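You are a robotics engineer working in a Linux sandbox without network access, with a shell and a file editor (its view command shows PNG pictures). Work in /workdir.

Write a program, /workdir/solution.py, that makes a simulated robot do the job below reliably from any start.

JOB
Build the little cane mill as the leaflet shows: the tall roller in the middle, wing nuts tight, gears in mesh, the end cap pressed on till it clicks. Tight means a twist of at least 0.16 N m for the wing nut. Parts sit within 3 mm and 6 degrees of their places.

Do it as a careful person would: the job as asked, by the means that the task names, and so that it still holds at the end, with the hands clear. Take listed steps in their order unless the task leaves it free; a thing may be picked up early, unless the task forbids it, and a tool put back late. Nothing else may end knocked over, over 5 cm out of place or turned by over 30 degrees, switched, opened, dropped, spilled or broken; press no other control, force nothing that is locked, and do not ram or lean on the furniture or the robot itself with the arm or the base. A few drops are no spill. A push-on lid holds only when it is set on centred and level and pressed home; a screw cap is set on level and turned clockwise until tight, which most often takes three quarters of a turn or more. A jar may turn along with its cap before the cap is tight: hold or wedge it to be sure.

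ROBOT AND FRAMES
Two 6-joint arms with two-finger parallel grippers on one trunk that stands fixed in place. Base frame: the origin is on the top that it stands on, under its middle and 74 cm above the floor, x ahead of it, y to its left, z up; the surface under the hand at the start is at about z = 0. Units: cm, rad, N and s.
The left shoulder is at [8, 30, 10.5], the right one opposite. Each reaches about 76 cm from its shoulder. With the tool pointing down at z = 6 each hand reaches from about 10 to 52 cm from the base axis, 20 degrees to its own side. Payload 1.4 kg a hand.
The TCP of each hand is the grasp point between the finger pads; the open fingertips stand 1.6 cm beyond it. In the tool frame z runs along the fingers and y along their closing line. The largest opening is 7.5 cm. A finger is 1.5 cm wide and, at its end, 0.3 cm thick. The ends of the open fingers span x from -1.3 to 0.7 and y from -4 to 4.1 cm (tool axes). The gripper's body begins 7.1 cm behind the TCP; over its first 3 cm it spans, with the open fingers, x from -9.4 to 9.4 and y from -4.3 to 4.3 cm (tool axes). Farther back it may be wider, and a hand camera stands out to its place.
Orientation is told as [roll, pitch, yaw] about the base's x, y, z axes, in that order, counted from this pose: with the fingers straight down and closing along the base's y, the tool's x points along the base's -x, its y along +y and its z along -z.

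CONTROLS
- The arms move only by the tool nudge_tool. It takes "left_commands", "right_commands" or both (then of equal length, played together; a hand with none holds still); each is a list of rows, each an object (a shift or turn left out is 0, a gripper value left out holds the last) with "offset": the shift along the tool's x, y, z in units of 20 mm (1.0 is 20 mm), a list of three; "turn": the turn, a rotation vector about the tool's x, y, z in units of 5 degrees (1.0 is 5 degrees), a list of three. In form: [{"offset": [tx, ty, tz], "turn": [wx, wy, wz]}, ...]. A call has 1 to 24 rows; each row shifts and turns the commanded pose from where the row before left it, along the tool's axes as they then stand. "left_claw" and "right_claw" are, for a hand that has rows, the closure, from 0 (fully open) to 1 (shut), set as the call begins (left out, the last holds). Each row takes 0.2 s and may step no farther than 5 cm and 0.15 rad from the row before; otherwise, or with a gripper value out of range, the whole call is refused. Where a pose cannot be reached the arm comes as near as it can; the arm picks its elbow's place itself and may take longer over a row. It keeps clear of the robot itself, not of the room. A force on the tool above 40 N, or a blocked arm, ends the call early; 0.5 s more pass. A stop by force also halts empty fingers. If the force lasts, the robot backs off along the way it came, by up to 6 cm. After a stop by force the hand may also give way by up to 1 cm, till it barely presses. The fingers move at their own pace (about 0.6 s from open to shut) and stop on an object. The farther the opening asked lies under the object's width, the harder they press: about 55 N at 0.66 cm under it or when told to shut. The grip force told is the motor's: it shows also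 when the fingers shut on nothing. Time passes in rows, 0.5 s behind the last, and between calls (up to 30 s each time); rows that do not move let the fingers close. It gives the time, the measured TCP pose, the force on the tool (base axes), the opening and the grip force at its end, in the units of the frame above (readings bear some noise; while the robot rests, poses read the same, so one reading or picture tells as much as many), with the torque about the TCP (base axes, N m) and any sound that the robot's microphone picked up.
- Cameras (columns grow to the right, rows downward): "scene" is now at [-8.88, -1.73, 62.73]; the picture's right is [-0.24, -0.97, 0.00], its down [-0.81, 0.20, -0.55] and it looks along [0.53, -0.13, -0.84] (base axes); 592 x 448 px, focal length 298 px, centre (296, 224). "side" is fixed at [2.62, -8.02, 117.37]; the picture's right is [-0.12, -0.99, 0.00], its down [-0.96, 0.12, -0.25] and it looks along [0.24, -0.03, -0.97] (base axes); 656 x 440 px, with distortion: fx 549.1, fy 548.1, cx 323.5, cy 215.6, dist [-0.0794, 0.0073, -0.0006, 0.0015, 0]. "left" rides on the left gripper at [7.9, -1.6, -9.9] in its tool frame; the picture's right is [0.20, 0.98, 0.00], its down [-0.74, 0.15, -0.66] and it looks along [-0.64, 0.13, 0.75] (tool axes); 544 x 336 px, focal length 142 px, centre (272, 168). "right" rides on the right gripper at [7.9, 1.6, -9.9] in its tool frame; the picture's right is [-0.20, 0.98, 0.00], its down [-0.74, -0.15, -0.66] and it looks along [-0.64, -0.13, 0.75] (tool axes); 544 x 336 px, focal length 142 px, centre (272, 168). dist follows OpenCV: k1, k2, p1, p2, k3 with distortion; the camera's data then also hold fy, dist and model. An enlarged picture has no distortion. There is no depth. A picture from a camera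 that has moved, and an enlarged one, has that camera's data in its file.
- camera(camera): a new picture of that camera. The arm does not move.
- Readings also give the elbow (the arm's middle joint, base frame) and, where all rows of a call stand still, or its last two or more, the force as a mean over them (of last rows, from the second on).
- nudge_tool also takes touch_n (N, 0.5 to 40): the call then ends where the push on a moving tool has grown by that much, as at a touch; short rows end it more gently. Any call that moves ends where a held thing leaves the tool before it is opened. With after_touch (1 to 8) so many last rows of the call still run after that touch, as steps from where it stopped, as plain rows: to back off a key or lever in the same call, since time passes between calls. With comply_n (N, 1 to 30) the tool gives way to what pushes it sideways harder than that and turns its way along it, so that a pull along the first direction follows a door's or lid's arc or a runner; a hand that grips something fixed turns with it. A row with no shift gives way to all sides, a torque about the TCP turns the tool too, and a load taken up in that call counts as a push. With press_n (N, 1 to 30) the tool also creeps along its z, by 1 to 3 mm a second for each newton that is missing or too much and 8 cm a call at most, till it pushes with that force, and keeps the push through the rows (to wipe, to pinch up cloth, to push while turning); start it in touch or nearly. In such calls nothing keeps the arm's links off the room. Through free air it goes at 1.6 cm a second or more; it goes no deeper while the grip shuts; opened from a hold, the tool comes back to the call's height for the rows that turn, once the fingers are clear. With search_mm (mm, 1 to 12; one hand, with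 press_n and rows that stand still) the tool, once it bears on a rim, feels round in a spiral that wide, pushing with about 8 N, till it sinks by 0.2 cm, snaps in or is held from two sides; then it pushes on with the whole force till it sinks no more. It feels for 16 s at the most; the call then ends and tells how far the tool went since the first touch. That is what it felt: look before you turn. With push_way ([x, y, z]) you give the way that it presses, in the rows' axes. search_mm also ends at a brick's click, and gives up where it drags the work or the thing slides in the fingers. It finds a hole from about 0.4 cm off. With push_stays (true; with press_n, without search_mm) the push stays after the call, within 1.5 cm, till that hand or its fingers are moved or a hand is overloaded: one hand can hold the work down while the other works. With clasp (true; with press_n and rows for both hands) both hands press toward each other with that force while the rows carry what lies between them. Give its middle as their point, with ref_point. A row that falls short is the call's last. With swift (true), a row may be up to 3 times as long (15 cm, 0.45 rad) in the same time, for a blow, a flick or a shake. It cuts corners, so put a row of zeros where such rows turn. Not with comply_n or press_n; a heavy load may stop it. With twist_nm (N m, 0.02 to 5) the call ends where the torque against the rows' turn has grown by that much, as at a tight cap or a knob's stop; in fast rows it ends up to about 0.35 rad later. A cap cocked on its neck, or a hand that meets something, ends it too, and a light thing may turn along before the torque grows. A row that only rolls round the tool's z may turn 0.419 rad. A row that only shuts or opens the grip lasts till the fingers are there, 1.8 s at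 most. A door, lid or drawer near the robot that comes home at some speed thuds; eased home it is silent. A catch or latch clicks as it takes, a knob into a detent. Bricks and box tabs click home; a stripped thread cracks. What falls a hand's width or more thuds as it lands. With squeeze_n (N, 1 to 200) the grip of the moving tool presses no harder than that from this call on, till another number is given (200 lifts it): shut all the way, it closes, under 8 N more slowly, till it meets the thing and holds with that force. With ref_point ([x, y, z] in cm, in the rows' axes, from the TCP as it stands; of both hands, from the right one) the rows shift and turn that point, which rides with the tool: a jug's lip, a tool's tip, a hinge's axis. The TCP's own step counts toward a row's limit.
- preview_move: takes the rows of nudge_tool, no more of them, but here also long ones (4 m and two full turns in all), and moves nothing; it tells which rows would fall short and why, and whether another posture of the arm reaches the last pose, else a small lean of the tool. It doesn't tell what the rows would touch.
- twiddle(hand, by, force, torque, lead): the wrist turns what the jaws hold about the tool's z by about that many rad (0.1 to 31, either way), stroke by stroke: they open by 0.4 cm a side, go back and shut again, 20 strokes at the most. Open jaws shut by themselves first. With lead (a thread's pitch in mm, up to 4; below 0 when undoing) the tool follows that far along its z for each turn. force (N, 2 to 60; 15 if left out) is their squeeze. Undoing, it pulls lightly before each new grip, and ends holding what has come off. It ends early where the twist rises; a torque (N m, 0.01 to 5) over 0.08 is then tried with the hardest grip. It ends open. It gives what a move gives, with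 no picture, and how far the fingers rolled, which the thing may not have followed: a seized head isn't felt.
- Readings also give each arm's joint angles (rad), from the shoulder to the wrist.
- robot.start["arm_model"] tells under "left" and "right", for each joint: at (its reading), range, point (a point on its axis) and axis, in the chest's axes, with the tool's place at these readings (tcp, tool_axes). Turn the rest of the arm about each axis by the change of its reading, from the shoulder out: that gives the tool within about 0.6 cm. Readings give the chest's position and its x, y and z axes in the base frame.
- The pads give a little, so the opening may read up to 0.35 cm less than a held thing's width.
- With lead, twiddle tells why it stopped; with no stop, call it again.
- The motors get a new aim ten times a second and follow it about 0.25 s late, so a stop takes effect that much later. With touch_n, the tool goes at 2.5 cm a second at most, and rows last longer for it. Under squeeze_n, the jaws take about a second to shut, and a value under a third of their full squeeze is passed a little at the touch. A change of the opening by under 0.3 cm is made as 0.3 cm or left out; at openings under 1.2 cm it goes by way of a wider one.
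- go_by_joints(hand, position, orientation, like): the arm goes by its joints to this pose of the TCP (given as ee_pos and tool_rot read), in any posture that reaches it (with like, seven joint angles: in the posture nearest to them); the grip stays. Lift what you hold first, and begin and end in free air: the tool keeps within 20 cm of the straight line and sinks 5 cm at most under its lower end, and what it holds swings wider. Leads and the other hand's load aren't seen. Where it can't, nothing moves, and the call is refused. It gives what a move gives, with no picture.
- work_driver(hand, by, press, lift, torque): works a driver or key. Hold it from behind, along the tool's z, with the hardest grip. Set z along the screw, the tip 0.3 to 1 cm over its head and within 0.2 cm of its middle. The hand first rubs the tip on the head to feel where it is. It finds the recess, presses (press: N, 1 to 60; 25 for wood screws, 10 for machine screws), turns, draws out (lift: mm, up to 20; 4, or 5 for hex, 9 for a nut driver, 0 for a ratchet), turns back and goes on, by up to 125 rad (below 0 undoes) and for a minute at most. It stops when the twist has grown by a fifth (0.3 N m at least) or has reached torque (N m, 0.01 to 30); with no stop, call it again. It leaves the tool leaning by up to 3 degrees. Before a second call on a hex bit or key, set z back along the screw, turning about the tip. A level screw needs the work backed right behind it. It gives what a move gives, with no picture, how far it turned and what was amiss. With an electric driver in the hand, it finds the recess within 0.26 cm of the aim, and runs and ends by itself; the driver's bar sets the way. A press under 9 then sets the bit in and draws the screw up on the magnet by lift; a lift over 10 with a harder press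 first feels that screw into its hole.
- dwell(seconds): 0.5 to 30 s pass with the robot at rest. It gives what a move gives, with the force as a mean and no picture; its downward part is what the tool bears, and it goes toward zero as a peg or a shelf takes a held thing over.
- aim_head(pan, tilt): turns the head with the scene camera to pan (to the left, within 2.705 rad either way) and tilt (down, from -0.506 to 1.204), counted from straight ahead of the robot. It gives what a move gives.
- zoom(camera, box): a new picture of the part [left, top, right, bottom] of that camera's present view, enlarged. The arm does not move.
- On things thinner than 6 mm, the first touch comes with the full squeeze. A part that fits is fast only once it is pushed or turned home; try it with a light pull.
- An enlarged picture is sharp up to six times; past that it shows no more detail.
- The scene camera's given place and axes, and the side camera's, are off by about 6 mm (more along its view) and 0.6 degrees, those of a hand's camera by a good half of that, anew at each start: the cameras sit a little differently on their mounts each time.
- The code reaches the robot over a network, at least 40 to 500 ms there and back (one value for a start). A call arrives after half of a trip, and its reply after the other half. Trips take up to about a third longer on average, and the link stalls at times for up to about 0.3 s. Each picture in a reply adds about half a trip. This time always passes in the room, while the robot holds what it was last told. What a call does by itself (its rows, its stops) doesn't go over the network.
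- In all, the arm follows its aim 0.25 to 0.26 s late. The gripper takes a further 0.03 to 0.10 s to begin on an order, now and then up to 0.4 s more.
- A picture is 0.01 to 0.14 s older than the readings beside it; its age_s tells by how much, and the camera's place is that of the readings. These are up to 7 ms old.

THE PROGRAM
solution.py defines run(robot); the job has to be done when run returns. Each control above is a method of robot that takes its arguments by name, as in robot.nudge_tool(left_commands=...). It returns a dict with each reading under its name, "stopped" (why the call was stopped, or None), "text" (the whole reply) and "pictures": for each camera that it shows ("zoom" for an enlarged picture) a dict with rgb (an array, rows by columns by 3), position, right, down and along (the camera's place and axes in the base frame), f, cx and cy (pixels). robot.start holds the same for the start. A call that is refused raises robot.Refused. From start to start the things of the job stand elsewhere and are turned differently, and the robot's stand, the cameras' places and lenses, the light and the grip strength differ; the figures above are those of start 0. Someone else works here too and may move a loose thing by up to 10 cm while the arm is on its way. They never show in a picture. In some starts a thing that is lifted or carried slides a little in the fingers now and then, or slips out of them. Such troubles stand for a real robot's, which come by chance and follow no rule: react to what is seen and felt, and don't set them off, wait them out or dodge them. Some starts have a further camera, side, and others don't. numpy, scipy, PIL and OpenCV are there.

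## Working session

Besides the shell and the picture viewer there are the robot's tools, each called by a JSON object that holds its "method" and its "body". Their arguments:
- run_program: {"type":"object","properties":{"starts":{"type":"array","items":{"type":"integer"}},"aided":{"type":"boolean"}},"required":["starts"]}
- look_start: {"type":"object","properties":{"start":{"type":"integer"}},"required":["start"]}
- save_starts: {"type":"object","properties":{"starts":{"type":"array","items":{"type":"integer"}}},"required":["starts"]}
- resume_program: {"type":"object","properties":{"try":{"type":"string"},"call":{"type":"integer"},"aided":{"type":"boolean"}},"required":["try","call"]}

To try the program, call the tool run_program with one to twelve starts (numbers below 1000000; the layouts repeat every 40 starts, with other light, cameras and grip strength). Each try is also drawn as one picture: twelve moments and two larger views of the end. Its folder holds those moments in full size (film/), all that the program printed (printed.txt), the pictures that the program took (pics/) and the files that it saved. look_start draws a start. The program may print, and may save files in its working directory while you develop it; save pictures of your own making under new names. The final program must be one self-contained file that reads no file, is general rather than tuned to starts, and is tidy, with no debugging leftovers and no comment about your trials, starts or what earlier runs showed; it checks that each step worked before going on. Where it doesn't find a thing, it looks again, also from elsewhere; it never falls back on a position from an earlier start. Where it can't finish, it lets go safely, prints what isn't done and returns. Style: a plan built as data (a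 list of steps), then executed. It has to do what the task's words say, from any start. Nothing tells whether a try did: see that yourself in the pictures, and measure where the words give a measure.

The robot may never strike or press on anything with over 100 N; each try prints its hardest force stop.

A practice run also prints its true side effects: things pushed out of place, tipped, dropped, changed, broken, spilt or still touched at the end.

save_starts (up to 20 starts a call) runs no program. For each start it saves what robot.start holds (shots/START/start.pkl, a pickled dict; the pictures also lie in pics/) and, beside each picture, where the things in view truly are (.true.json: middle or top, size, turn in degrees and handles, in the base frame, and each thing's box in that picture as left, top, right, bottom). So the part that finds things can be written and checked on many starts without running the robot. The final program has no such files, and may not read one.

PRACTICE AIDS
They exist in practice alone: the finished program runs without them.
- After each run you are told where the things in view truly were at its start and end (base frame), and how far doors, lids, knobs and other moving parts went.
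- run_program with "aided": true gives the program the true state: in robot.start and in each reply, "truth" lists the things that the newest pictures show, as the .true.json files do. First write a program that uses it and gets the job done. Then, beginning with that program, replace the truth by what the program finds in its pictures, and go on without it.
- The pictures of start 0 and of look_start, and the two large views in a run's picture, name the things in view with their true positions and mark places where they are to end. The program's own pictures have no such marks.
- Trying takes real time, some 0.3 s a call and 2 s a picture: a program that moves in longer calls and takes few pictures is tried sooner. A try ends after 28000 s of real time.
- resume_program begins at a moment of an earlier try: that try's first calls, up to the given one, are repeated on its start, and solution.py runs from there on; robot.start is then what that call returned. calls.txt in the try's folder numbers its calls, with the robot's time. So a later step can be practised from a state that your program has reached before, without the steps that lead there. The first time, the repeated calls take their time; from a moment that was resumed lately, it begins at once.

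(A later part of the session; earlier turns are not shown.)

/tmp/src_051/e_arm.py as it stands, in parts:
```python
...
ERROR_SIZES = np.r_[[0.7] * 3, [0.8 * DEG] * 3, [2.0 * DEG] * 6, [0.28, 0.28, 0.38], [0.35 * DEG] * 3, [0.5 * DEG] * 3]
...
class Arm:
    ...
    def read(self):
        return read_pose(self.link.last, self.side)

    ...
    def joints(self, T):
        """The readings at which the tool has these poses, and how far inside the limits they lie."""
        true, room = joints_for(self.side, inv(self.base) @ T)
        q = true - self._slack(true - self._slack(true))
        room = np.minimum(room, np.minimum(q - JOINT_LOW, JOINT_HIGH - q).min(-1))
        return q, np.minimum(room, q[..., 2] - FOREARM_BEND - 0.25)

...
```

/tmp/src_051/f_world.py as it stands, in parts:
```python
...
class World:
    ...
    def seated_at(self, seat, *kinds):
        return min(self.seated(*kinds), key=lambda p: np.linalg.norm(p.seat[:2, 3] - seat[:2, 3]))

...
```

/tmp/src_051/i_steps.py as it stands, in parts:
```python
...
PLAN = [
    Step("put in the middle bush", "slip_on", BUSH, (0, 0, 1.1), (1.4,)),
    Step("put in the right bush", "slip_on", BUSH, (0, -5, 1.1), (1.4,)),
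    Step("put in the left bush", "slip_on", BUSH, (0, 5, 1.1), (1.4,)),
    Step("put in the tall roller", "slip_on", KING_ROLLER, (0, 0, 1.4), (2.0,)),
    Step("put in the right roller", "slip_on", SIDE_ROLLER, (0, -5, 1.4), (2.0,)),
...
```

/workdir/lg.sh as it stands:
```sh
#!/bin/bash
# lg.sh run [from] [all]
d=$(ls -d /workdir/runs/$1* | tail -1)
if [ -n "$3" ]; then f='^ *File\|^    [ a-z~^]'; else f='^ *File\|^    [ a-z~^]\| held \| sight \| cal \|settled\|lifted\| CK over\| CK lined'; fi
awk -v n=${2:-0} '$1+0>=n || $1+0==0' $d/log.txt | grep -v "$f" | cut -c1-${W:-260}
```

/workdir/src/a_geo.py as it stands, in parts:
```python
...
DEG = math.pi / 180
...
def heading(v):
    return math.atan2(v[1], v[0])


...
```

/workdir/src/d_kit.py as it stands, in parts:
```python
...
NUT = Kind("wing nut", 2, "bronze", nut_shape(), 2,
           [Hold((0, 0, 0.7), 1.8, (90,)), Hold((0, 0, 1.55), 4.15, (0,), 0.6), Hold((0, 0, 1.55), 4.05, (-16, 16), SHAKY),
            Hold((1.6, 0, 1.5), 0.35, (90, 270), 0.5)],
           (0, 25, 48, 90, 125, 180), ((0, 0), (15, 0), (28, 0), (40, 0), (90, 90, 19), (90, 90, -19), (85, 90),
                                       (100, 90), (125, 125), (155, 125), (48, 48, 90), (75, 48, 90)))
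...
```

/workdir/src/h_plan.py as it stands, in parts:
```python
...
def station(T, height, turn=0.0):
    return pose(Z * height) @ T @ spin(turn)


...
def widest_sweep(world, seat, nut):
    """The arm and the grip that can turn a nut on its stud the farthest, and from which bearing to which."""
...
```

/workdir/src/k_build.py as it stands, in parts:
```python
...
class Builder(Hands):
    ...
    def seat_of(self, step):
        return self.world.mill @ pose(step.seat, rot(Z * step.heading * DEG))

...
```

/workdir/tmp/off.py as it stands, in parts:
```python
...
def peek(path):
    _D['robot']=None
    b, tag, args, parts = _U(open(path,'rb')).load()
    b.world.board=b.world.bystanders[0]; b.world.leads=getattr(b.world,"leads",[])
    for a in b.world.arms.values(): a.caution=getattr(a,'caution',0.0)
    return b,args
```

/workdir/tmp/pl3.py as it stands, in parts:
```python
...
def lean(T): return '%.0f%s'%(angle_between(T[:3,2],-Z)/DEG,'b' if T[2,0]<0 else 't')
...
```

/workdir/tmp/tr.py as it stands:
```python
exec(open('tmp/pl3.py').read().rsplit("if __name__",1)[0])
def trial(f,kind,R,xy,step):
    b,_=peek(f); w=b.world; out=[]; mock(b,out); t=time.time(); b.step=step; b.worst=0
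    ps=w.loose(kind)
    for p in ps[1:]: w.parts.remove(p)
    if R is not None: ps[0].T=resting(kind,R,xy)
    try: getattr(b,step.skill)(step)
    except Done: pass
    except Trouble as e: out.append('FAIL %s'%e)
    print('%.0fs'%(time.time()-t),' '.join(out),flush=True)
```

View /workdir/tmp/v.jpg

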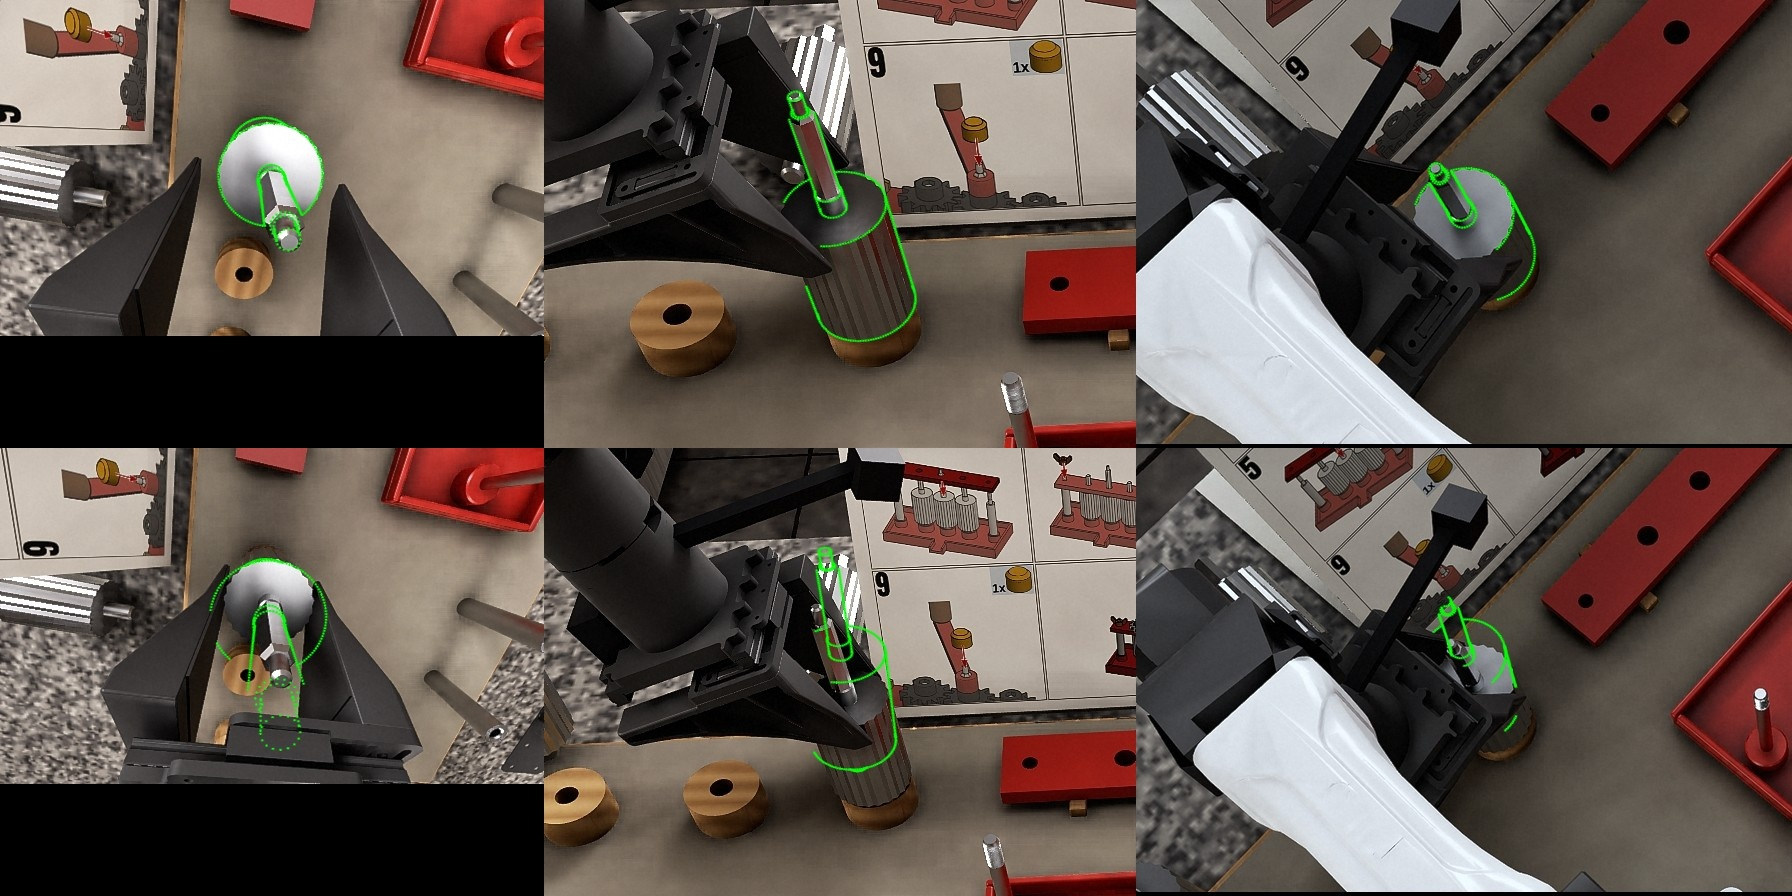

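```bash
cd /workdir && W=175 ./lg.sh 052_start254 672 all | grep -v "still\|mill 0" | awk '$1>=700' | head -90
```

```text
 703 1812    [ -6.1 -21.2   1.2] wing nut score 0.51 worth 12.9 [ -5.35 -21.43   0.73] 126
 703 1812 CK step start the right wing nut
 703 1864 route start the right wing nut right 3.4 [-13.83 -31.98   0.05] tilt 26 w 4.15 lean 26 [0.  0.5 2.8]
 709 1892 sight wing nut [0.55 0.   0.  ] [449, 0, 0] part [-0.05  0.09 -0.07] tool [ 0.08 -0.25  0.2 ]
 715 1899 at grip None [ 0.02  0.05 -0.06] open 4.83/4.80 [0.2, -0.5, 0.7]
 716 1901 gripped 4.08 of 4.15 58.0 [0.6, 0.0, -0.1]
 717 1903 lifted [1.0, 0.3, -2.5] 4.08 [-0.12 -0.1   2.98] [-0.49  0.06  0.45 -0.51  0.01 -0.28]
 720 1905 held wing nut [0.53 0.  ] [0.53 0.   0.  ] [370, 0, 0] place [-0.14 -0.02  0.05] [-0.55 -0.48  0.76] tool [0. 0. 0.] 0.0
 726 1923 held wing nut [0.53 0.  ] [0.53 0.   0.  ] [370, 0, 0] place [ 0.01  0.   -0.03] [-0.11  0.02 -0.1 ] tool [-0. -0. -0.] 0.0
 726 1923 CK over start the right wing nut
 730 1928 held wing nut [0.5  0.47] [0.52 0.47 0.   0.  ] [370, 187, 0, 0] place [ 0.02  0.   -0.03] [ 0.28 -0.1   0.15] tool [-0.11  0.09 -0.03] 0.3
 730 1928   off [0.13 0.06 1.05] [0.34 0.1  0.26]
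 737 1938 held wing nut [0.5  0.46] [0.52 0.46 0.   0.  ] [370, 187, 0, 0] place [-0. -0.  0.] [ 0.03  0.06 -0.13] tool [ 0.04 -0.13 -0.01] 0.3
 737 1938   off [-0.17  0.01  0.36] [-0.27  0.39 -0.28]
 742 1945 held wing nut [0.5  0.48] [0.52 0.47 0.   0.  ] [370, 187, 0, 0] place [-0.01 -0.    0.01] [ 0.09 -0.05  0.06] tool [ 0. -0.  0.] 0.1
 742 1945   off [-0.05 -0.06  0.25] [ 0.11 -0.04  0.11]
 742 1945 CK lined
 743 1949    down 0 [0.   0.04 0.61] [ 0.1   0.18 -0.06] [2.2, 1.0, 0.9] 
 744 1956    down 0 [ 0.01 -0.05 -0.09] [ 0.08  0.   -0.01] [1.9, 1.1, 1.7] 
 745 1964    down 3 [ 0.03  0.04 -0.17] [0.13 0.1  0.15] [-1.3, 0.3, -1.2] 
 748 1995 opened [-0.01  0.08 -0.07] [-0.06 -0.12 -0.16]
 752 1999 seen wing nut [0.48 0.51] [0.48 0.55 0.  ] [447, 444, 0] place [ 0.   -0.01 -0.14] [-2.68 -0.12  0.38] tool [ 0.05 -0.06  0.04] 0.4
 753 2000 TRUE [([27.2, -33.4, 2.0], 61.0, 125), ([32.5, -22.8, 14.1], 90.0, 0)]
 755 2002 CK step tighten the right wing nut
 760 2010 seen wing nut [0.47 0.55] [0.47 0.   0.4 ] [435, 0, 16] place [-0.02  0.06 -0.13] [-0.43  0.37  0.21] tool [-0.1   0.02  0.03] 0.2
 762 2018 TROUBLE the fingers missed the wing nut 
 762 2018 CK step tighten the right wing nut
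 779 2042 CK step tighten the right wing nut
 785 2052 seen wing nut [0.48 0.55] [0.48 0.29 0.37] [435, 4, 19] place [-0.02  0.05 -0.12] [-0.58  0.16 -7.06] tool [-0.13 -0.1   0.03] 0.4
 787 2073 stroke 421..292 w 1.56 h 0.76 [-0.11, 0.2, 0.07] stops so far: 1, the hardest at 40 N
 790 2091 stroke 405..293 w 4.08 h 0.72 [0.29, -0.34, 0.11] stops so far: 1, the hardest at 40 N
 792 2106 TROUBLE the fingers missed the wing nut 
 792 2106 CK step tighten the right wing nut
 810 2133 CK step tighten the right wing nut
 816 2142 seen wing nut [0.41 0.51] [0.41 0.47 0.08] [417, 190, 9] place [-0.05  0.01 -0.09] [ 0.23 -0.27 -1.08] tool [-0.1  -0.11  0.02] 0.5
 818 2160 stroke 404..293 w 1.56 h 0.68 [0.04, 0.11, 0.07] stops so far: 1, the hardest at 40 N
 820 2184 TROUBLE the fingers missed the wing nut 
 820 2184 CK step tighten the right wing nut
 823 2201 TROUBLE the right arm fell short of its way (None) 
 823 2201 CK step tighten the right wing nut
 832 2212 TROUBLE the wing nut is no longer in its place 
 832 2212 CK step start the right wing nut
 854 2239 in seat? 0.49 [-0.06  0.01 -0.22] [  -0.03    0.25 -148.9 ]
 854 2239 CK step tighten the right wing nut
 858 2246 seen wing nut [0.4  0.51] [0.4  0.43 0.  ] [391, 140, 0] place [ 0.02  0.01 -0.04] [-0.52 -0.33 -0.12] tool [-0.1  -0.04 -0.02] 0.4
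 860 2258 TROUBLE the fingers missed the wing nut 
 860 2258 CK step tighten the right wing nut
 877 2278 CK step tighten the right wing nut
 882 2286 seen wing nut [0.44 0.52] [0.44 0.42 0.  ] [391, 153, 0] place [ 0.03  0.01 -0.04] [-0.18  0.3   6.41] tool [-0.1  -0.07 -0.02] 0.5
 884 2298 TROUBLE the fingers missed the wing nut 
 884 2298 CK step tighten the right wing nut
 901 2318 CK step tighten the right wing nut
 907 2327 seen wing nut [0.41 0.5 ] [0.41 0.44 0.  ] [389, 146, 0] place [ 0.03  0.02 -0.05] [0.01 0.27 6.09] tool [-0.08 -0.07 -0.05] 0.5
 909 2336 TROUBLE the fingers missed the wing nut 
 909 2336 GAVE UP Traceback (most recent call last):
<run_path>.Trouble: the fingers missed the wing nut
 912 2342 END
```

```bash
cd /workdir && export OMP_NUM_THREADS=1 OPENBLAS_NUM_THREADS=1; awk '$1>=756 && $1<=826' runs/052_start254/moves.txt | cut -c1-330; cat > tmp/w1.py <<'E'
exec(open('tmp/tr.py').read())
b,_=peek('runs/052_start254/ck/0755.pkl'); w=b.world
seat=b.seat_of(PLAN[10]); nut=w.seated_at(seat,NUT)
arm,grip,first,last=widest_sweep(w,seat,nut); print(arm.side,lean(seat@grip),first/DEG,last/DEG, nut.T[:3,3], heading(nut.T[:3,0])/DEG)
for a in np.linspace(first,last,7): print('%.0f'%(a/DEG), arm.joints(station(seat,0.8,a)@grip))
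print(arm.errors/ERROR_SIZES)
E
python3 tmp/w1.py; python3 - <<'E'
import cv2,numpy as np,glob
d='/workdir/runs/052_start254/dbg/'
ims=[cv2.imread(d+n)[:,:544] for n in ('0760_held.jpg','0785_held.jpg','0816_held.jpg','0858_held.jpg','0882_held.jpg','0907_held.jpg')]
ims=[i[:336] for i in ims]
cv2.imwrite('/workdir/tmp/v.jpg',np.vstack([np.hstack(ims[:3]),np.hstack(ims[3:])]))
E
```

```text
756 nudge_tool {'right_commands': 1, 'right_claw': 0.29333333333333333} | 
757 nudge_tool {'right_commands': 12} | 
761 nudge_tool {'right_commands': 5, 'swift': True, 'right_claw': 0.29333333333333333} | 
762 nudge_tool {'right_commands': 12, 'swift': True, 'twist_nm': 0.25, 'right_claw': 1.0} | stops so far: 1, the hardest at 40 N / stopped in row 4 (right hand): the force on the tool passed its limit at 40 N (the readings are from after the stop); the commanded pose is now the measured one
763 nudge_tool {'right_commands': 1, 'right_claw': 0.29333333333333333} | stops so far: 1, the hardest at 40 N
764 nudge_tool {'right_commands': 24} | stops so far: 1, the hardest at 40 N
765 nudge_tool {'right_commands': 15} | stops so far: 1, the hardest at 40 N
780 nudge_tool {'right_commands': 24} | stops so far: 1, the hardest at 40 N
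781 nudge_tool {'right_commands': 5} | stops so far: 1, the hardest at 40 N
782 nudge_tool {'right_commands': 1} | stops so far: 1, the hardest at 40 N
786 nudge_tool {'right_commands': 5, 'swift': True, 'right_claw': 0.29333333333333333} | stops so far: 1, the hardest at 40 N
787 nudge_tool {'right_commands': 12, 'swift': True, 'twist_nm': 0.25, 'right_claw': 1.0} | stops so far: 1, the hardest at 40 N
788 nudge_tool {'right_commands': 11, 'swift': True, 'right_claw': 0.29333333333333333} | stops so far: 1, the hardest at 40 N
789 nudge_tool {'right_commands': 1} | stops so far: 1, the hardest at 40 N
790 nudge_tool {'right_commands': 11, 'swift': True, 'twist_nm': 0.25, 'right_claw': 1.0} | stops so far: 1, the hardest at 40 N
791 nudge_tool {'right_commands': 11, 'swift': True, 'right_claw': 0.29333333333333333} | stops so far: 1, the hardest at 40 N
792 nudge_tool {'right_commands': 11, 'swift': True, 'twist_nm': 0.25, 'right_claw': 1.0} | stops so far: 1, the hardest at 40 N
793 nudge_tool {'right_commands': 1, 'right_claw': 0.29333333333333333} | stops so far: 1, the hardest at 40 N
794 nudge_tool {'right_commands': 3} | stops so far: 1, the hardest at 40 N
795 nudge_tool {'right_commands': 24} | stops so far: 1, the hardest at 40 N
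796 nudge_tool {'right_commands': 2} | stops so far: 1, the hardest at 40 N
811 nudge_tool {'right_commands': 24} | stops so far: 1, the hardest at 40 N
812 nudge_tool {'right_commands': 3} | stops so far: 1, the hardest at 40 N
813 nudge_tool {'right_commands': 1} | stops so far: 1, the hardest at 40 N
817 nudge_tool {'right_commands': 5, 'swift': True, 'right_claw': 0.29333333333333333} | stops so far: 1, the hardest at 40 N
818 nudge_tool {'right_commands': 11, 'swift': True, 'twist_nm': 0.25, 'right_claw': 1.0} | stops so far: 1, the hardest at 40 N
819 nudge_tool {'right_commands': 12, 'swift': True, 'right_claw': 0.29333333333333333} | stops so far: 1, the hardest at 40 N
820 nudge_tool {'right_commands': 12, 'swift': True, 'twist_nm': 0.25, 'right_claw': 1.0} | stops so far: 1, the hardest at 40 N
821 nudge_tool {'right_commands': 1, 'right_claw': 0.29333333333333333} | stops so far: 1, the hardest at 40 N
822 nudge_tool {'right_commands': 24} | stops so far: 1, the hardest at 40 N
823 nudge_tool {'right_commands': 2} | stops so far: 1, the hardest at 40 N
824 nudge_tool {'right_commands': 3} | stops so far: 1, the hardest at 40 N
right 5b 456.0 296.0 [  0.  -10.8  11.9] 90.37955329700677
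456 (array([ 0.38,  0.03,  1.66,  1.42, -0.08, -1.35]), np.float64(0.10261008157501994))
429 (array([ 0.35,  0.06,  1.62,  1.39, -0.06, -0.9 ]), np.float64(0.1359767698018477))
403 (array([ 0.32,  0.08,  1.6 ,  1.37, -0.03, -0.47]), np.float64(0.15742833963804537))
376 (array([ 0.28,  0.09,  1.59,  1.36,  0.  , -0.05]), np.float64(0.16494298790665263))
349 (array([0.24, 0.08, 1.6 , 1.37, 0.04, 0.37]), np.float64(0.1580238600251671))
323 (array([0.2 , 0.06, 1.62, 1.39, 0.07, 0.8 ]), np.float64(0.13712226550858064))
296 (array([0.18, 0.03, 1.65, 1.42, 0.09, 1.25]), np.float64(0.10417330964753901))
[-0.3  -0.38 -0.49  0.03 -1.03 -0.1  -0.26  0.04  0.52  0.23 -0.19  1.21  0.35  0.77 -1.64  0.1   0.07  0.21  0.69 -0.1   0.12]
```

View /workdir/tmp/v.jpg

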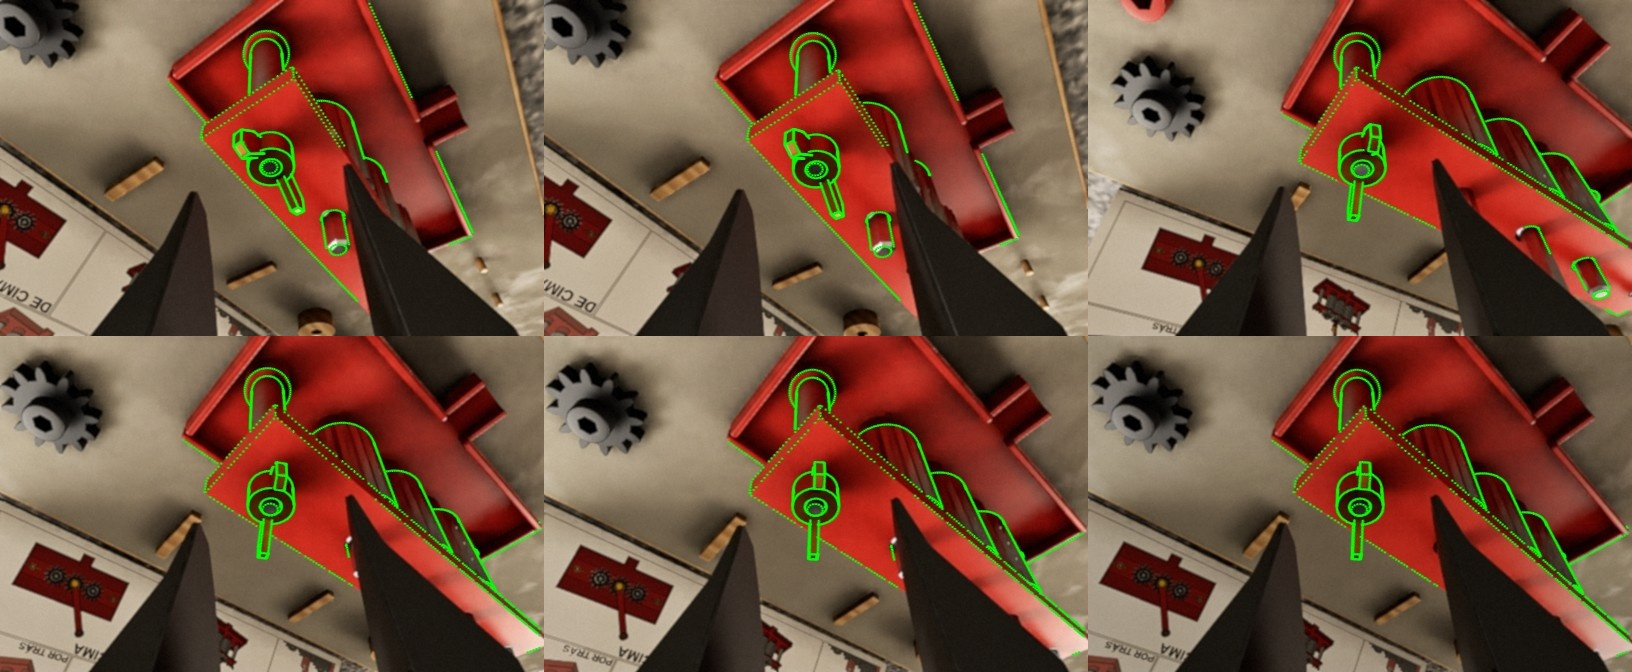

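```bash
cd /workdir && wc -l src/*.py harness.py build.py && ls runs | tail -12 && cat src/e_arm.py
```

```text
   182 src/a_geo.py
   156 src/b_shape.py
   270 src/c_fit.py
   284 src/d_kit.py
   317 src/e_arm.py
   191 src/f_world.py
   409 src/g_eyes.py
   277 src/h_plan.py
    40 src/i_steps.py
   434 src/j_hands.py
   318 src/k_build.py
    62 harness.py
    21 build.py
  2961 total
051_start218
051_start224
051_start234
051_start235
052_start245
052_start247
052_start248
052_start250
052_start252
052_start254
052_start256
052_start257


# ---------------------------------------------------------------- the hands' and arms' bodies

OPEN = 7.5
FINGERTIP = np.array([0.0, 0.0, 1.6])
CAMERA_BOX = {"left": (8.25, -1.7, -10.3), "right": (8.25, 1.7, -10.3)}
PARKED = {"left": [(1.9, -0.1, 1.75, 0.95, 0, 0), (1.0, -0.5, 1.2, 1.2, 0, 0)],
          "right": [(-2.35, 0.2, 1.55, 0.9, 0, 0), (-1.2, -0.5, 1.2, 1.2, 0, 0)]}


def finger_thickness(z):
    return float(np.interp(z, [-4.5, -2.0, 0.0, 1.6], [2.4, 1.4, 0.7, 0.3]))


def finger_shape(sign):
    """A finger in the tool's frame, with its pad at y = 0."""
    s = Shape(0.3)
    for outline in ([(0.65, 1.6), (-0.7, 1.6), (-4.5, -2.4), (-4.5, -6.3), (0.9, -6.3)],
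                    [(-4.5, -2.4), (-9.5, -4.5), (-9.5, -6.3), (-4.5, -6.3)]):
        s.block([(x, 0, z) for x, z in outline], [(x, sign * finger_thickness(z), z) for x, z in outline], False)
    return s.finish()


def palm_shape():
    s = Shape(0.3)
    s.box(-9.6, 1.0, -4.4, 4.4, -8.3, -5.3, False)
    s.drum(3.1, -19.0, -8.3, (-HAND_OFFSET, 0))
    return s.finish()


FINGER_SHAPES, PALM_SHAPE = {sign: finger_shape(sign) for sign in (1, -1)}, palm_shape()


def hand_covers(T, opening):
    fingers = [(shape, T @ pose(Y * sign * opening / 2)) for sign, shape in FINGER_SHAPES.items()]
    return fingers + [(PALM_SHAPE, T)]


@lru_cache(maxsize=None)
def hand_balls(side, opening):
    """Balls (x, y, z, radius) that fill a hand, in the tool's frame."""
    balls = []
    for z in (1.42, 1.0, 0.55, 0.05, -0.5, -1.15, -1.9, -2.75, -3.7, -4.7):
        r = finger_thickness(z) / 2
        back = np.interp(z, [-4.5, -2.4, 1.6], [-9.5, -4.5, -0.7]) + 1.1 * r
        for x in np.linspace(back, 0.7 - 0.8 * r, min(6, round((0.7 - back) / 0.45))):
            balls += [(x, sign * (opening / 2 + r), z, r) for sign in (1, -1)]
    balls += [(x, y, -7.0, 2.0) for x in np.linspace(-8.2, -0.4, 5) for y in (-3.1, -1.0, 1.0, 3.1)]
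    balls += [(-HAND_OFFSET, 0, z, 3.5) for z in (-10, -13, -16)] + [(-8, 0, -9.5, 2.0)]
    balls += [(*p, 1.2) for p in np.linspace((-0.5, 0, -11.5), CAMERA_BOX[side], 7)[:-1]]
    return np.array(balls + [(*CAMERA_BOX[side], 2.2)])


def link_ends(points, axes):
    """The thick parts of an arm as (from, to, radius)."""
    base, shoulder, elbow, bend, wrist = (points[..., i, :] for i in range(5))
    motor = wrist - 7.0 * axes[..., 4, :]
    return [(base - 8 * Z, shoulder, 4.5), (shoulder, elbow, 4.2), (elbow, bend, 4.2), (bend, motor, 3.8),
            (wrist, motor, 3.3)]


def line_distance(pts, a, b):
    off, along = pts - a, b - a
    share = np.clip((off * along).sum(-1) / (along * along).sum(-1), 0, 1)
    return np.linalg.norm(off - share[..., None] * along, axis=-1)


def body_clearance(side, points, axes, T, opening):
    """For postures of an arm in the base frame, how far its hand keeps from that arm, the foot plates and the parked arm."""
    finger = np.array([(-0.1, -0.2, 0.1, 1.8), (-3.7, 1.3, -2.7, 1.2), (-0.2, 1.4, -5.7, 2.1), (-6.5, 1.0, -6.5, 2.8)])
    balls = np.vstack([finger + (0, opening / 2, 0, 0), (-7.2, 1.6, -8.3, 3.5), (-1.7, 1.2, -8.3, 3.7)])
    balls = np.vstack([balls, balls * (1, -1, 1, 1), (*CAMERA_BOX[side][:2], -11.0, 2.0)])
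    pts = balls[:, :3] @ T[:, :3, :3].transpose(0, 2, 1) + T[:, None, :3, 3]
    other = "left" if side == "right" else "right"
    shoulder, elbow, parked = points[:, 1:2], points[:, 2:3], chain(other, PARKED[other][0])[0][1:3]
    gaps = [np.linalg.norm(np.maximum(abs(pts - base + 6 * Z) - (1.3, 7.9, 0), 0), axis=-1) - 2.3 for base in ARM_BASE.values()]
    gaps = np.min(gaps + [line_distance(pts, shoulder, elbow) - 4.1, line_distance(pts, *parked) - 5.2], 0) - balls[:, 3]
    wrist = np.stack([points[:, 3], points[:, 4], points[:, 4] - 7.0 * axes[:, 4]], 1)
    return np.hstack([gaps, np.linalg.norm(pts[:, -1:] - shoulder, axis=-1) - 7.4, line_distance(wrist, *parked) - 9.0]).min(1)


# ---------------------------------------------------------------- an arm: its errors and its moves

ERROR_SIZES = np.r_[[0.7] * 3, [0.8 * DEG] * 3, [2.0 * DEG] * 6, [0.28, 0.28, 0.38], [0.35 * DEG] * 3, [0.5 * DEG] * 3]
STIFFNESS = np.array([300.0, 350.0, 220.0, 17.0, 10.0, 10.0])


class Trouble(Exception):
    """A step went otherwise than planned."""


class Link:
    """The robot, with its latest readings and the number of clicks that it has heard."""

    def __init__(self, robot):
        self.robot, self.last, self.clicks = robot, robot.start, 0

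    def call(self, name, **arguments):
        try:
            reply = getattr(self.robot, name)(**arguments)
        except self.robot.Refused as refusal:
            raise Trouble(f"{name} was refused: {refusal}") from refusal
        if "left_ee_pos" in reply:
            self.last = reply
        self.clicks += bool(re.search(r"heard:.*(snap|click)", reply["text"]))
        return reply


@dataclass(eq=False)
class Sight:
    """By a view taken at the readings q, the camera was at C; cov is the doubt of that, as a twist round `about`."""
    view: View
    q: np.ndarray
    C: np.ndarray
    about: np.ndarray
    cov: np.ndarray
    score: float


def rows_through(poses):
    steps = [inv(A) @ B for A, B in zip(poses, poses[1:])]
    return [{"offset": (D[:3, 3] / 2).tolist(), "turn": (rotvec(D) / (5 * DEG)).tolist()} for D in steps]


class Arm:
    """One arm. Its methods take true poses in the world; the readings differ from those by
    errors of its stand, joints and camera mount, which it learns from pictures of the mill."""

    def __init__(self, link, side):
        self.link, self.side = link, side
        self.stand, self.bias = np.eye(4), np.eye(4)
        self.drawn_mount = inv(self.read()) @ camera_pose(link.robot.start["pictures"][side])
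        self.errors, self.caution = np.zeros(len(ERROR_SIZES)), 0.0
        self.held, self.in_hand, self.held_width, self.sent = None, None, 0.0, self.read()

    # ---- where it is

    def read(self):
        return read_pose(self.link.last, self.side)

    @property
    def q(self):
        return joints_for(self.side, self.read())[0]

    @property
    def opening(self):
        return float(self.link.last[self.side + "_grip_width"])

    @property
    def base(self):
        e = self.errors
        return self.bias @ self.stand @ shifted(turned(np.eye(4), e[3:6], ARM_BASE[self.side]), e[:3])

    @property
    def mount(self):
        return self.drawn_mount @ pose(self.errors[12:15], rot(self.errors[15:18]))

    def _slack(self, q):
        """By how much the true joint angles exceed the readings: offsets, and sag under the arm's weight."""
        lean = np.sin(np.cumsum(q[..., 1:4], -1) - [0, FOREARM_BEND, FOREARM_BEND])
        load = np.cumsum((lean * [1.0, 0.6, 0.2])[..., ::-1], -1)[..., ::-1]
        slack = np.broadcast_to(self.errors[6:12], q.shape).copy()
        slack[..., 1:4] += load * self.errors[18:21]
        return slack

    def chain(self, q):
        points, axes, T = chain(self.side, q + self._slack(q))
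        base = self.base
        return apply(base, points), axes @ base[:3, :3].T, base @ T

    def tool_at(self, q):
        return self.chain(np.asarray(q, float))[2]

    @property
    def tool(self):
        return self.tool_at(self.q)

    def joints(self, T):
        """The readings at which the tool has these poses, and how far inside the limits they lie."""
        true, room = joints_for(self.side, inv(self.base) @ T)
        q = true - self._slack(true - self._slack(true))
        room = np.minimum(room, np.minimum(q - JOINT_LOW, JOINT_HIGH - q).min(-1))
        return q, np.minimum(room, q[..., 2] - FOREARM_BEND - 0.25)

    def room(self, q, opening):
        """How far the hand keeps from the robot itself: truly, and by the readings, which the robot's own guard goes by."""
        (points, axes, T), back = self.chain(q), inv(self.stand)
        truly = body_clearance(self.side, apply(back, points), axes @ back[:3, :3].T, back @ T, opening) - 0.25
        return np.minimum(truly, body_clearance(self.side, *chain(self.side, q), opening)) - self.caution

    def droop(self, q):
        """The torque (N m) with which the held part's weight tries to pivot it between the pads."""
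        if not self.held:
            return np.zeros(len(q))
        lever = apply(self.in_hand, self.held.kind.centre) / 100
        return abs(self.tool_at(q)[:, 2, :3] @ cross(lever, Y)) * self.held.kind.weight

    def covers(self, whole=True):
        """The arm, or only what its own camera may see of it, as things that hide others in a picture."""
        points, axes, T = self.chain(self.q)
        links = Shape()
        for a, b, r in link_ends(points, axes)[:None if whole else 2]:
            along = 0.8 * r * unit(b - a)
            links.rod(a - along, b + along, r + 0.8)
        if whole:
            box = apply(T, CAMERA_BOX[self.side])
            links.rod(apply(T, (-1, 0, -11.5)), box, 1.0)
            links.rod(box - 1.6 * T[:3, 2], box + 1.6 * T[:3, 2], 1.8)
        return [(links.finish(), np.eye(4))] + hand_covers(T, self.opening)

    def seen_at(self, T):
        """Take in where the tool truly is; this holds for the poses near by."""
        self.bias = T @ inv(self.tool) @ self.bias

    def camera_at(self, q):
        return self.tool_at(q) @ self.mount

    def learn(self, sights):
        """Fit the errors to some sights. Returns how far each then disagrees, in units of its doubt."""
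        qs, seen, abouts = (np.array([getattr(sight, name) for sight in sights]) for name in ("q", "C", "about"))
        floor = np.diag([0.06] * 3 + [0.12 * DEG] * 3) ** 2
        whiten, unseen = np.linalg.inv(np.linalg.cholesky([sight.cov + floor for sight in sights])), np.linalg.inv(seen)

        def misfits(x):
            self.errors = x * ERROR_SIZES
            D = self.camera_at(qs) @ unseen
            shift = np.einsum("nij,nj->ni", D[:, :3, :3], abouts) + D[:, :3, 3] - abouts
            return np.einsum("nij,nj->ni", whiten, np.hstack([shift, Rotation.from_matrix(D[:, :3, :3]).as_rotvec()]))

        def softened(x):
            each = misfits(x)
            return np.r_[(each / (1 + (each ** 2).mean(1, keepdims=True) / 4) ** 0.25).ravel(), x]

        return np.sqrt((misfits(optimize.least_squares(softened, self.errors / ERROR_SIZES, max_nfev=15).x) ** 2).mean(1))

    # ---- moving

    def aim(self, q, force=0.0):
        """The poses to command for these readings. The joints give way under the held part's weight,
        and under the force with which it is to press down."""
        points, axes, T = chain(self.side, q)
        if not self.held:
            return T
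        centre = T[..., :3, :] @ np.r_[apply(self.in_hand, self.held.kind.centre), 1.0]
        torques = (cross((centre[..., None, :] - points) / 100, Z * (force - self.held.kind.weight)) * axes).sum(-1)
        return chain(self.side, q - torques / STIFFNESS)[2]

    def send(self, rows, opening=None, **options):
        """Play rows; returns the last reply. Ends at the first call that is stopped."""
        if opening is not None:
            options[self.side + "_claw"] = float(np.clip(1 - opening / OPEN, 0, 1))
        for first in range(0, len(rows), 24):
            reply = self.link.call("nudge_tool", **{self.side + "_commands": rows[first:first + 24]}, **options)
            if "robot's body" in reply["text"]:
                self.caution += 0.3
                raise Trouble(f"the {self.side} hand came too near its own arm")
            if reply["stopped"]:
                break
        return reply

    def play(self, poses, opening=None, **options):
        """Command these poses, going on from the last one commanded."""
        rows, self.sent = rows_through([self.sent, *poses]), poses[-1]
        reply = self.send(rows, opening, **options)
        if reply["stopped"]:
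            self.sent = self.aim(self.q)
        return reply

    def follow(self, path, pace=1.0):
        """Go along a path of joint readings, slower near its ends and corners."""
        self.sent, poses = self.aim(path[0]), []
        for a, b in zip(path, path[1:]):
            T = chain(self.side, np.linspace(a, b, 41))[2]
            turn = Rotation.from_matrix(T[:-1, :3, :3].transpose(0, 2, 1) @ T[1:, :3, :3]).magnitude()
            effort = np.maximum(np.linalg.norm(np.diff(T[:, :3, 3], axis=0), axis=1) / 4.2, turn / 0.14)
            done = np.r_[0, np.cumsum(effort / pace + 1e-9)]
            count = math.ceil(done[-1] + 1.0)
            speed = np.minimum(np.minimum(np.arange(count) + 1, np.arange(count, 0, -1)) / 2, 1)
            shares = np.interp(np.cumsum(speed) / speed.sum() * done[-1], done, np.linspace(0, 1, 41))
            poses += list(self.aim(a + np.outer(shares, b - a)))
        reply = self.play(poses)
        if reply["stopped"] or gap(self.read(), chain(self.side, path[-1])[2])[0] > 2.5:
            raise Trouble(f"the {self.side} arm fell short of its way ({reply['stopped']})")

    def reach(self, *targets, force=0.0, step=1.5, **options):
        """Command straight lines through true poses. What the hand touches holds it back like a spring."""
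        poses, A, pushed = [], self.tool, self.sent
        for B in targets:
            far, turn = np.maximum(gap(A, B), gap(pushed, self.aim(self.joints(B)[0], force)))
            shares = np.linspace(0, 1, max(1, math.ceil(max(far / step, turn / 0.11))) + 1)[1:]
            line = self.aim(self.joints(np.array([blend(A, B, s) for s in shares]))[0], force)
            lag = pushed @ inv(self.aim(self.joints(A)[0], force))
            poses += [blend(lag @ T, T, s) for T, s in zip(line, shares)]
            A, pushed = B, poses[-1]
        return self.play(poses, **options)

    def glide(self, *targets, **options):
        """Go through true poses in free air, making up for what the hand is off by now."""
        self.sent = self.aim(self.q)
        return self.reach(*targets, **options)

    def settle(self, T, within=0.06, tries=3):
        """Correct the pose till the readings agree with T."""
        for _ in range(tries):
            far, turn = gap(self.tool, T)
            if far < within and turn < 5 * within * DEG + 0.2 * DEG:
                return
            self.glide(T)

    def sweep(self, poses, opening, **options):
        """Set the fingers, and once they are there go through true poses, one to a row."""
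        self.sent = self.aim(self.q)
        return self.play([self.sent] * 3 + list(self.aim(self.joints(np.array(poses))[0])), opening, **options)

    def set_opening(self, opening, **options):
        return self.send([{}], opening, **options)
```

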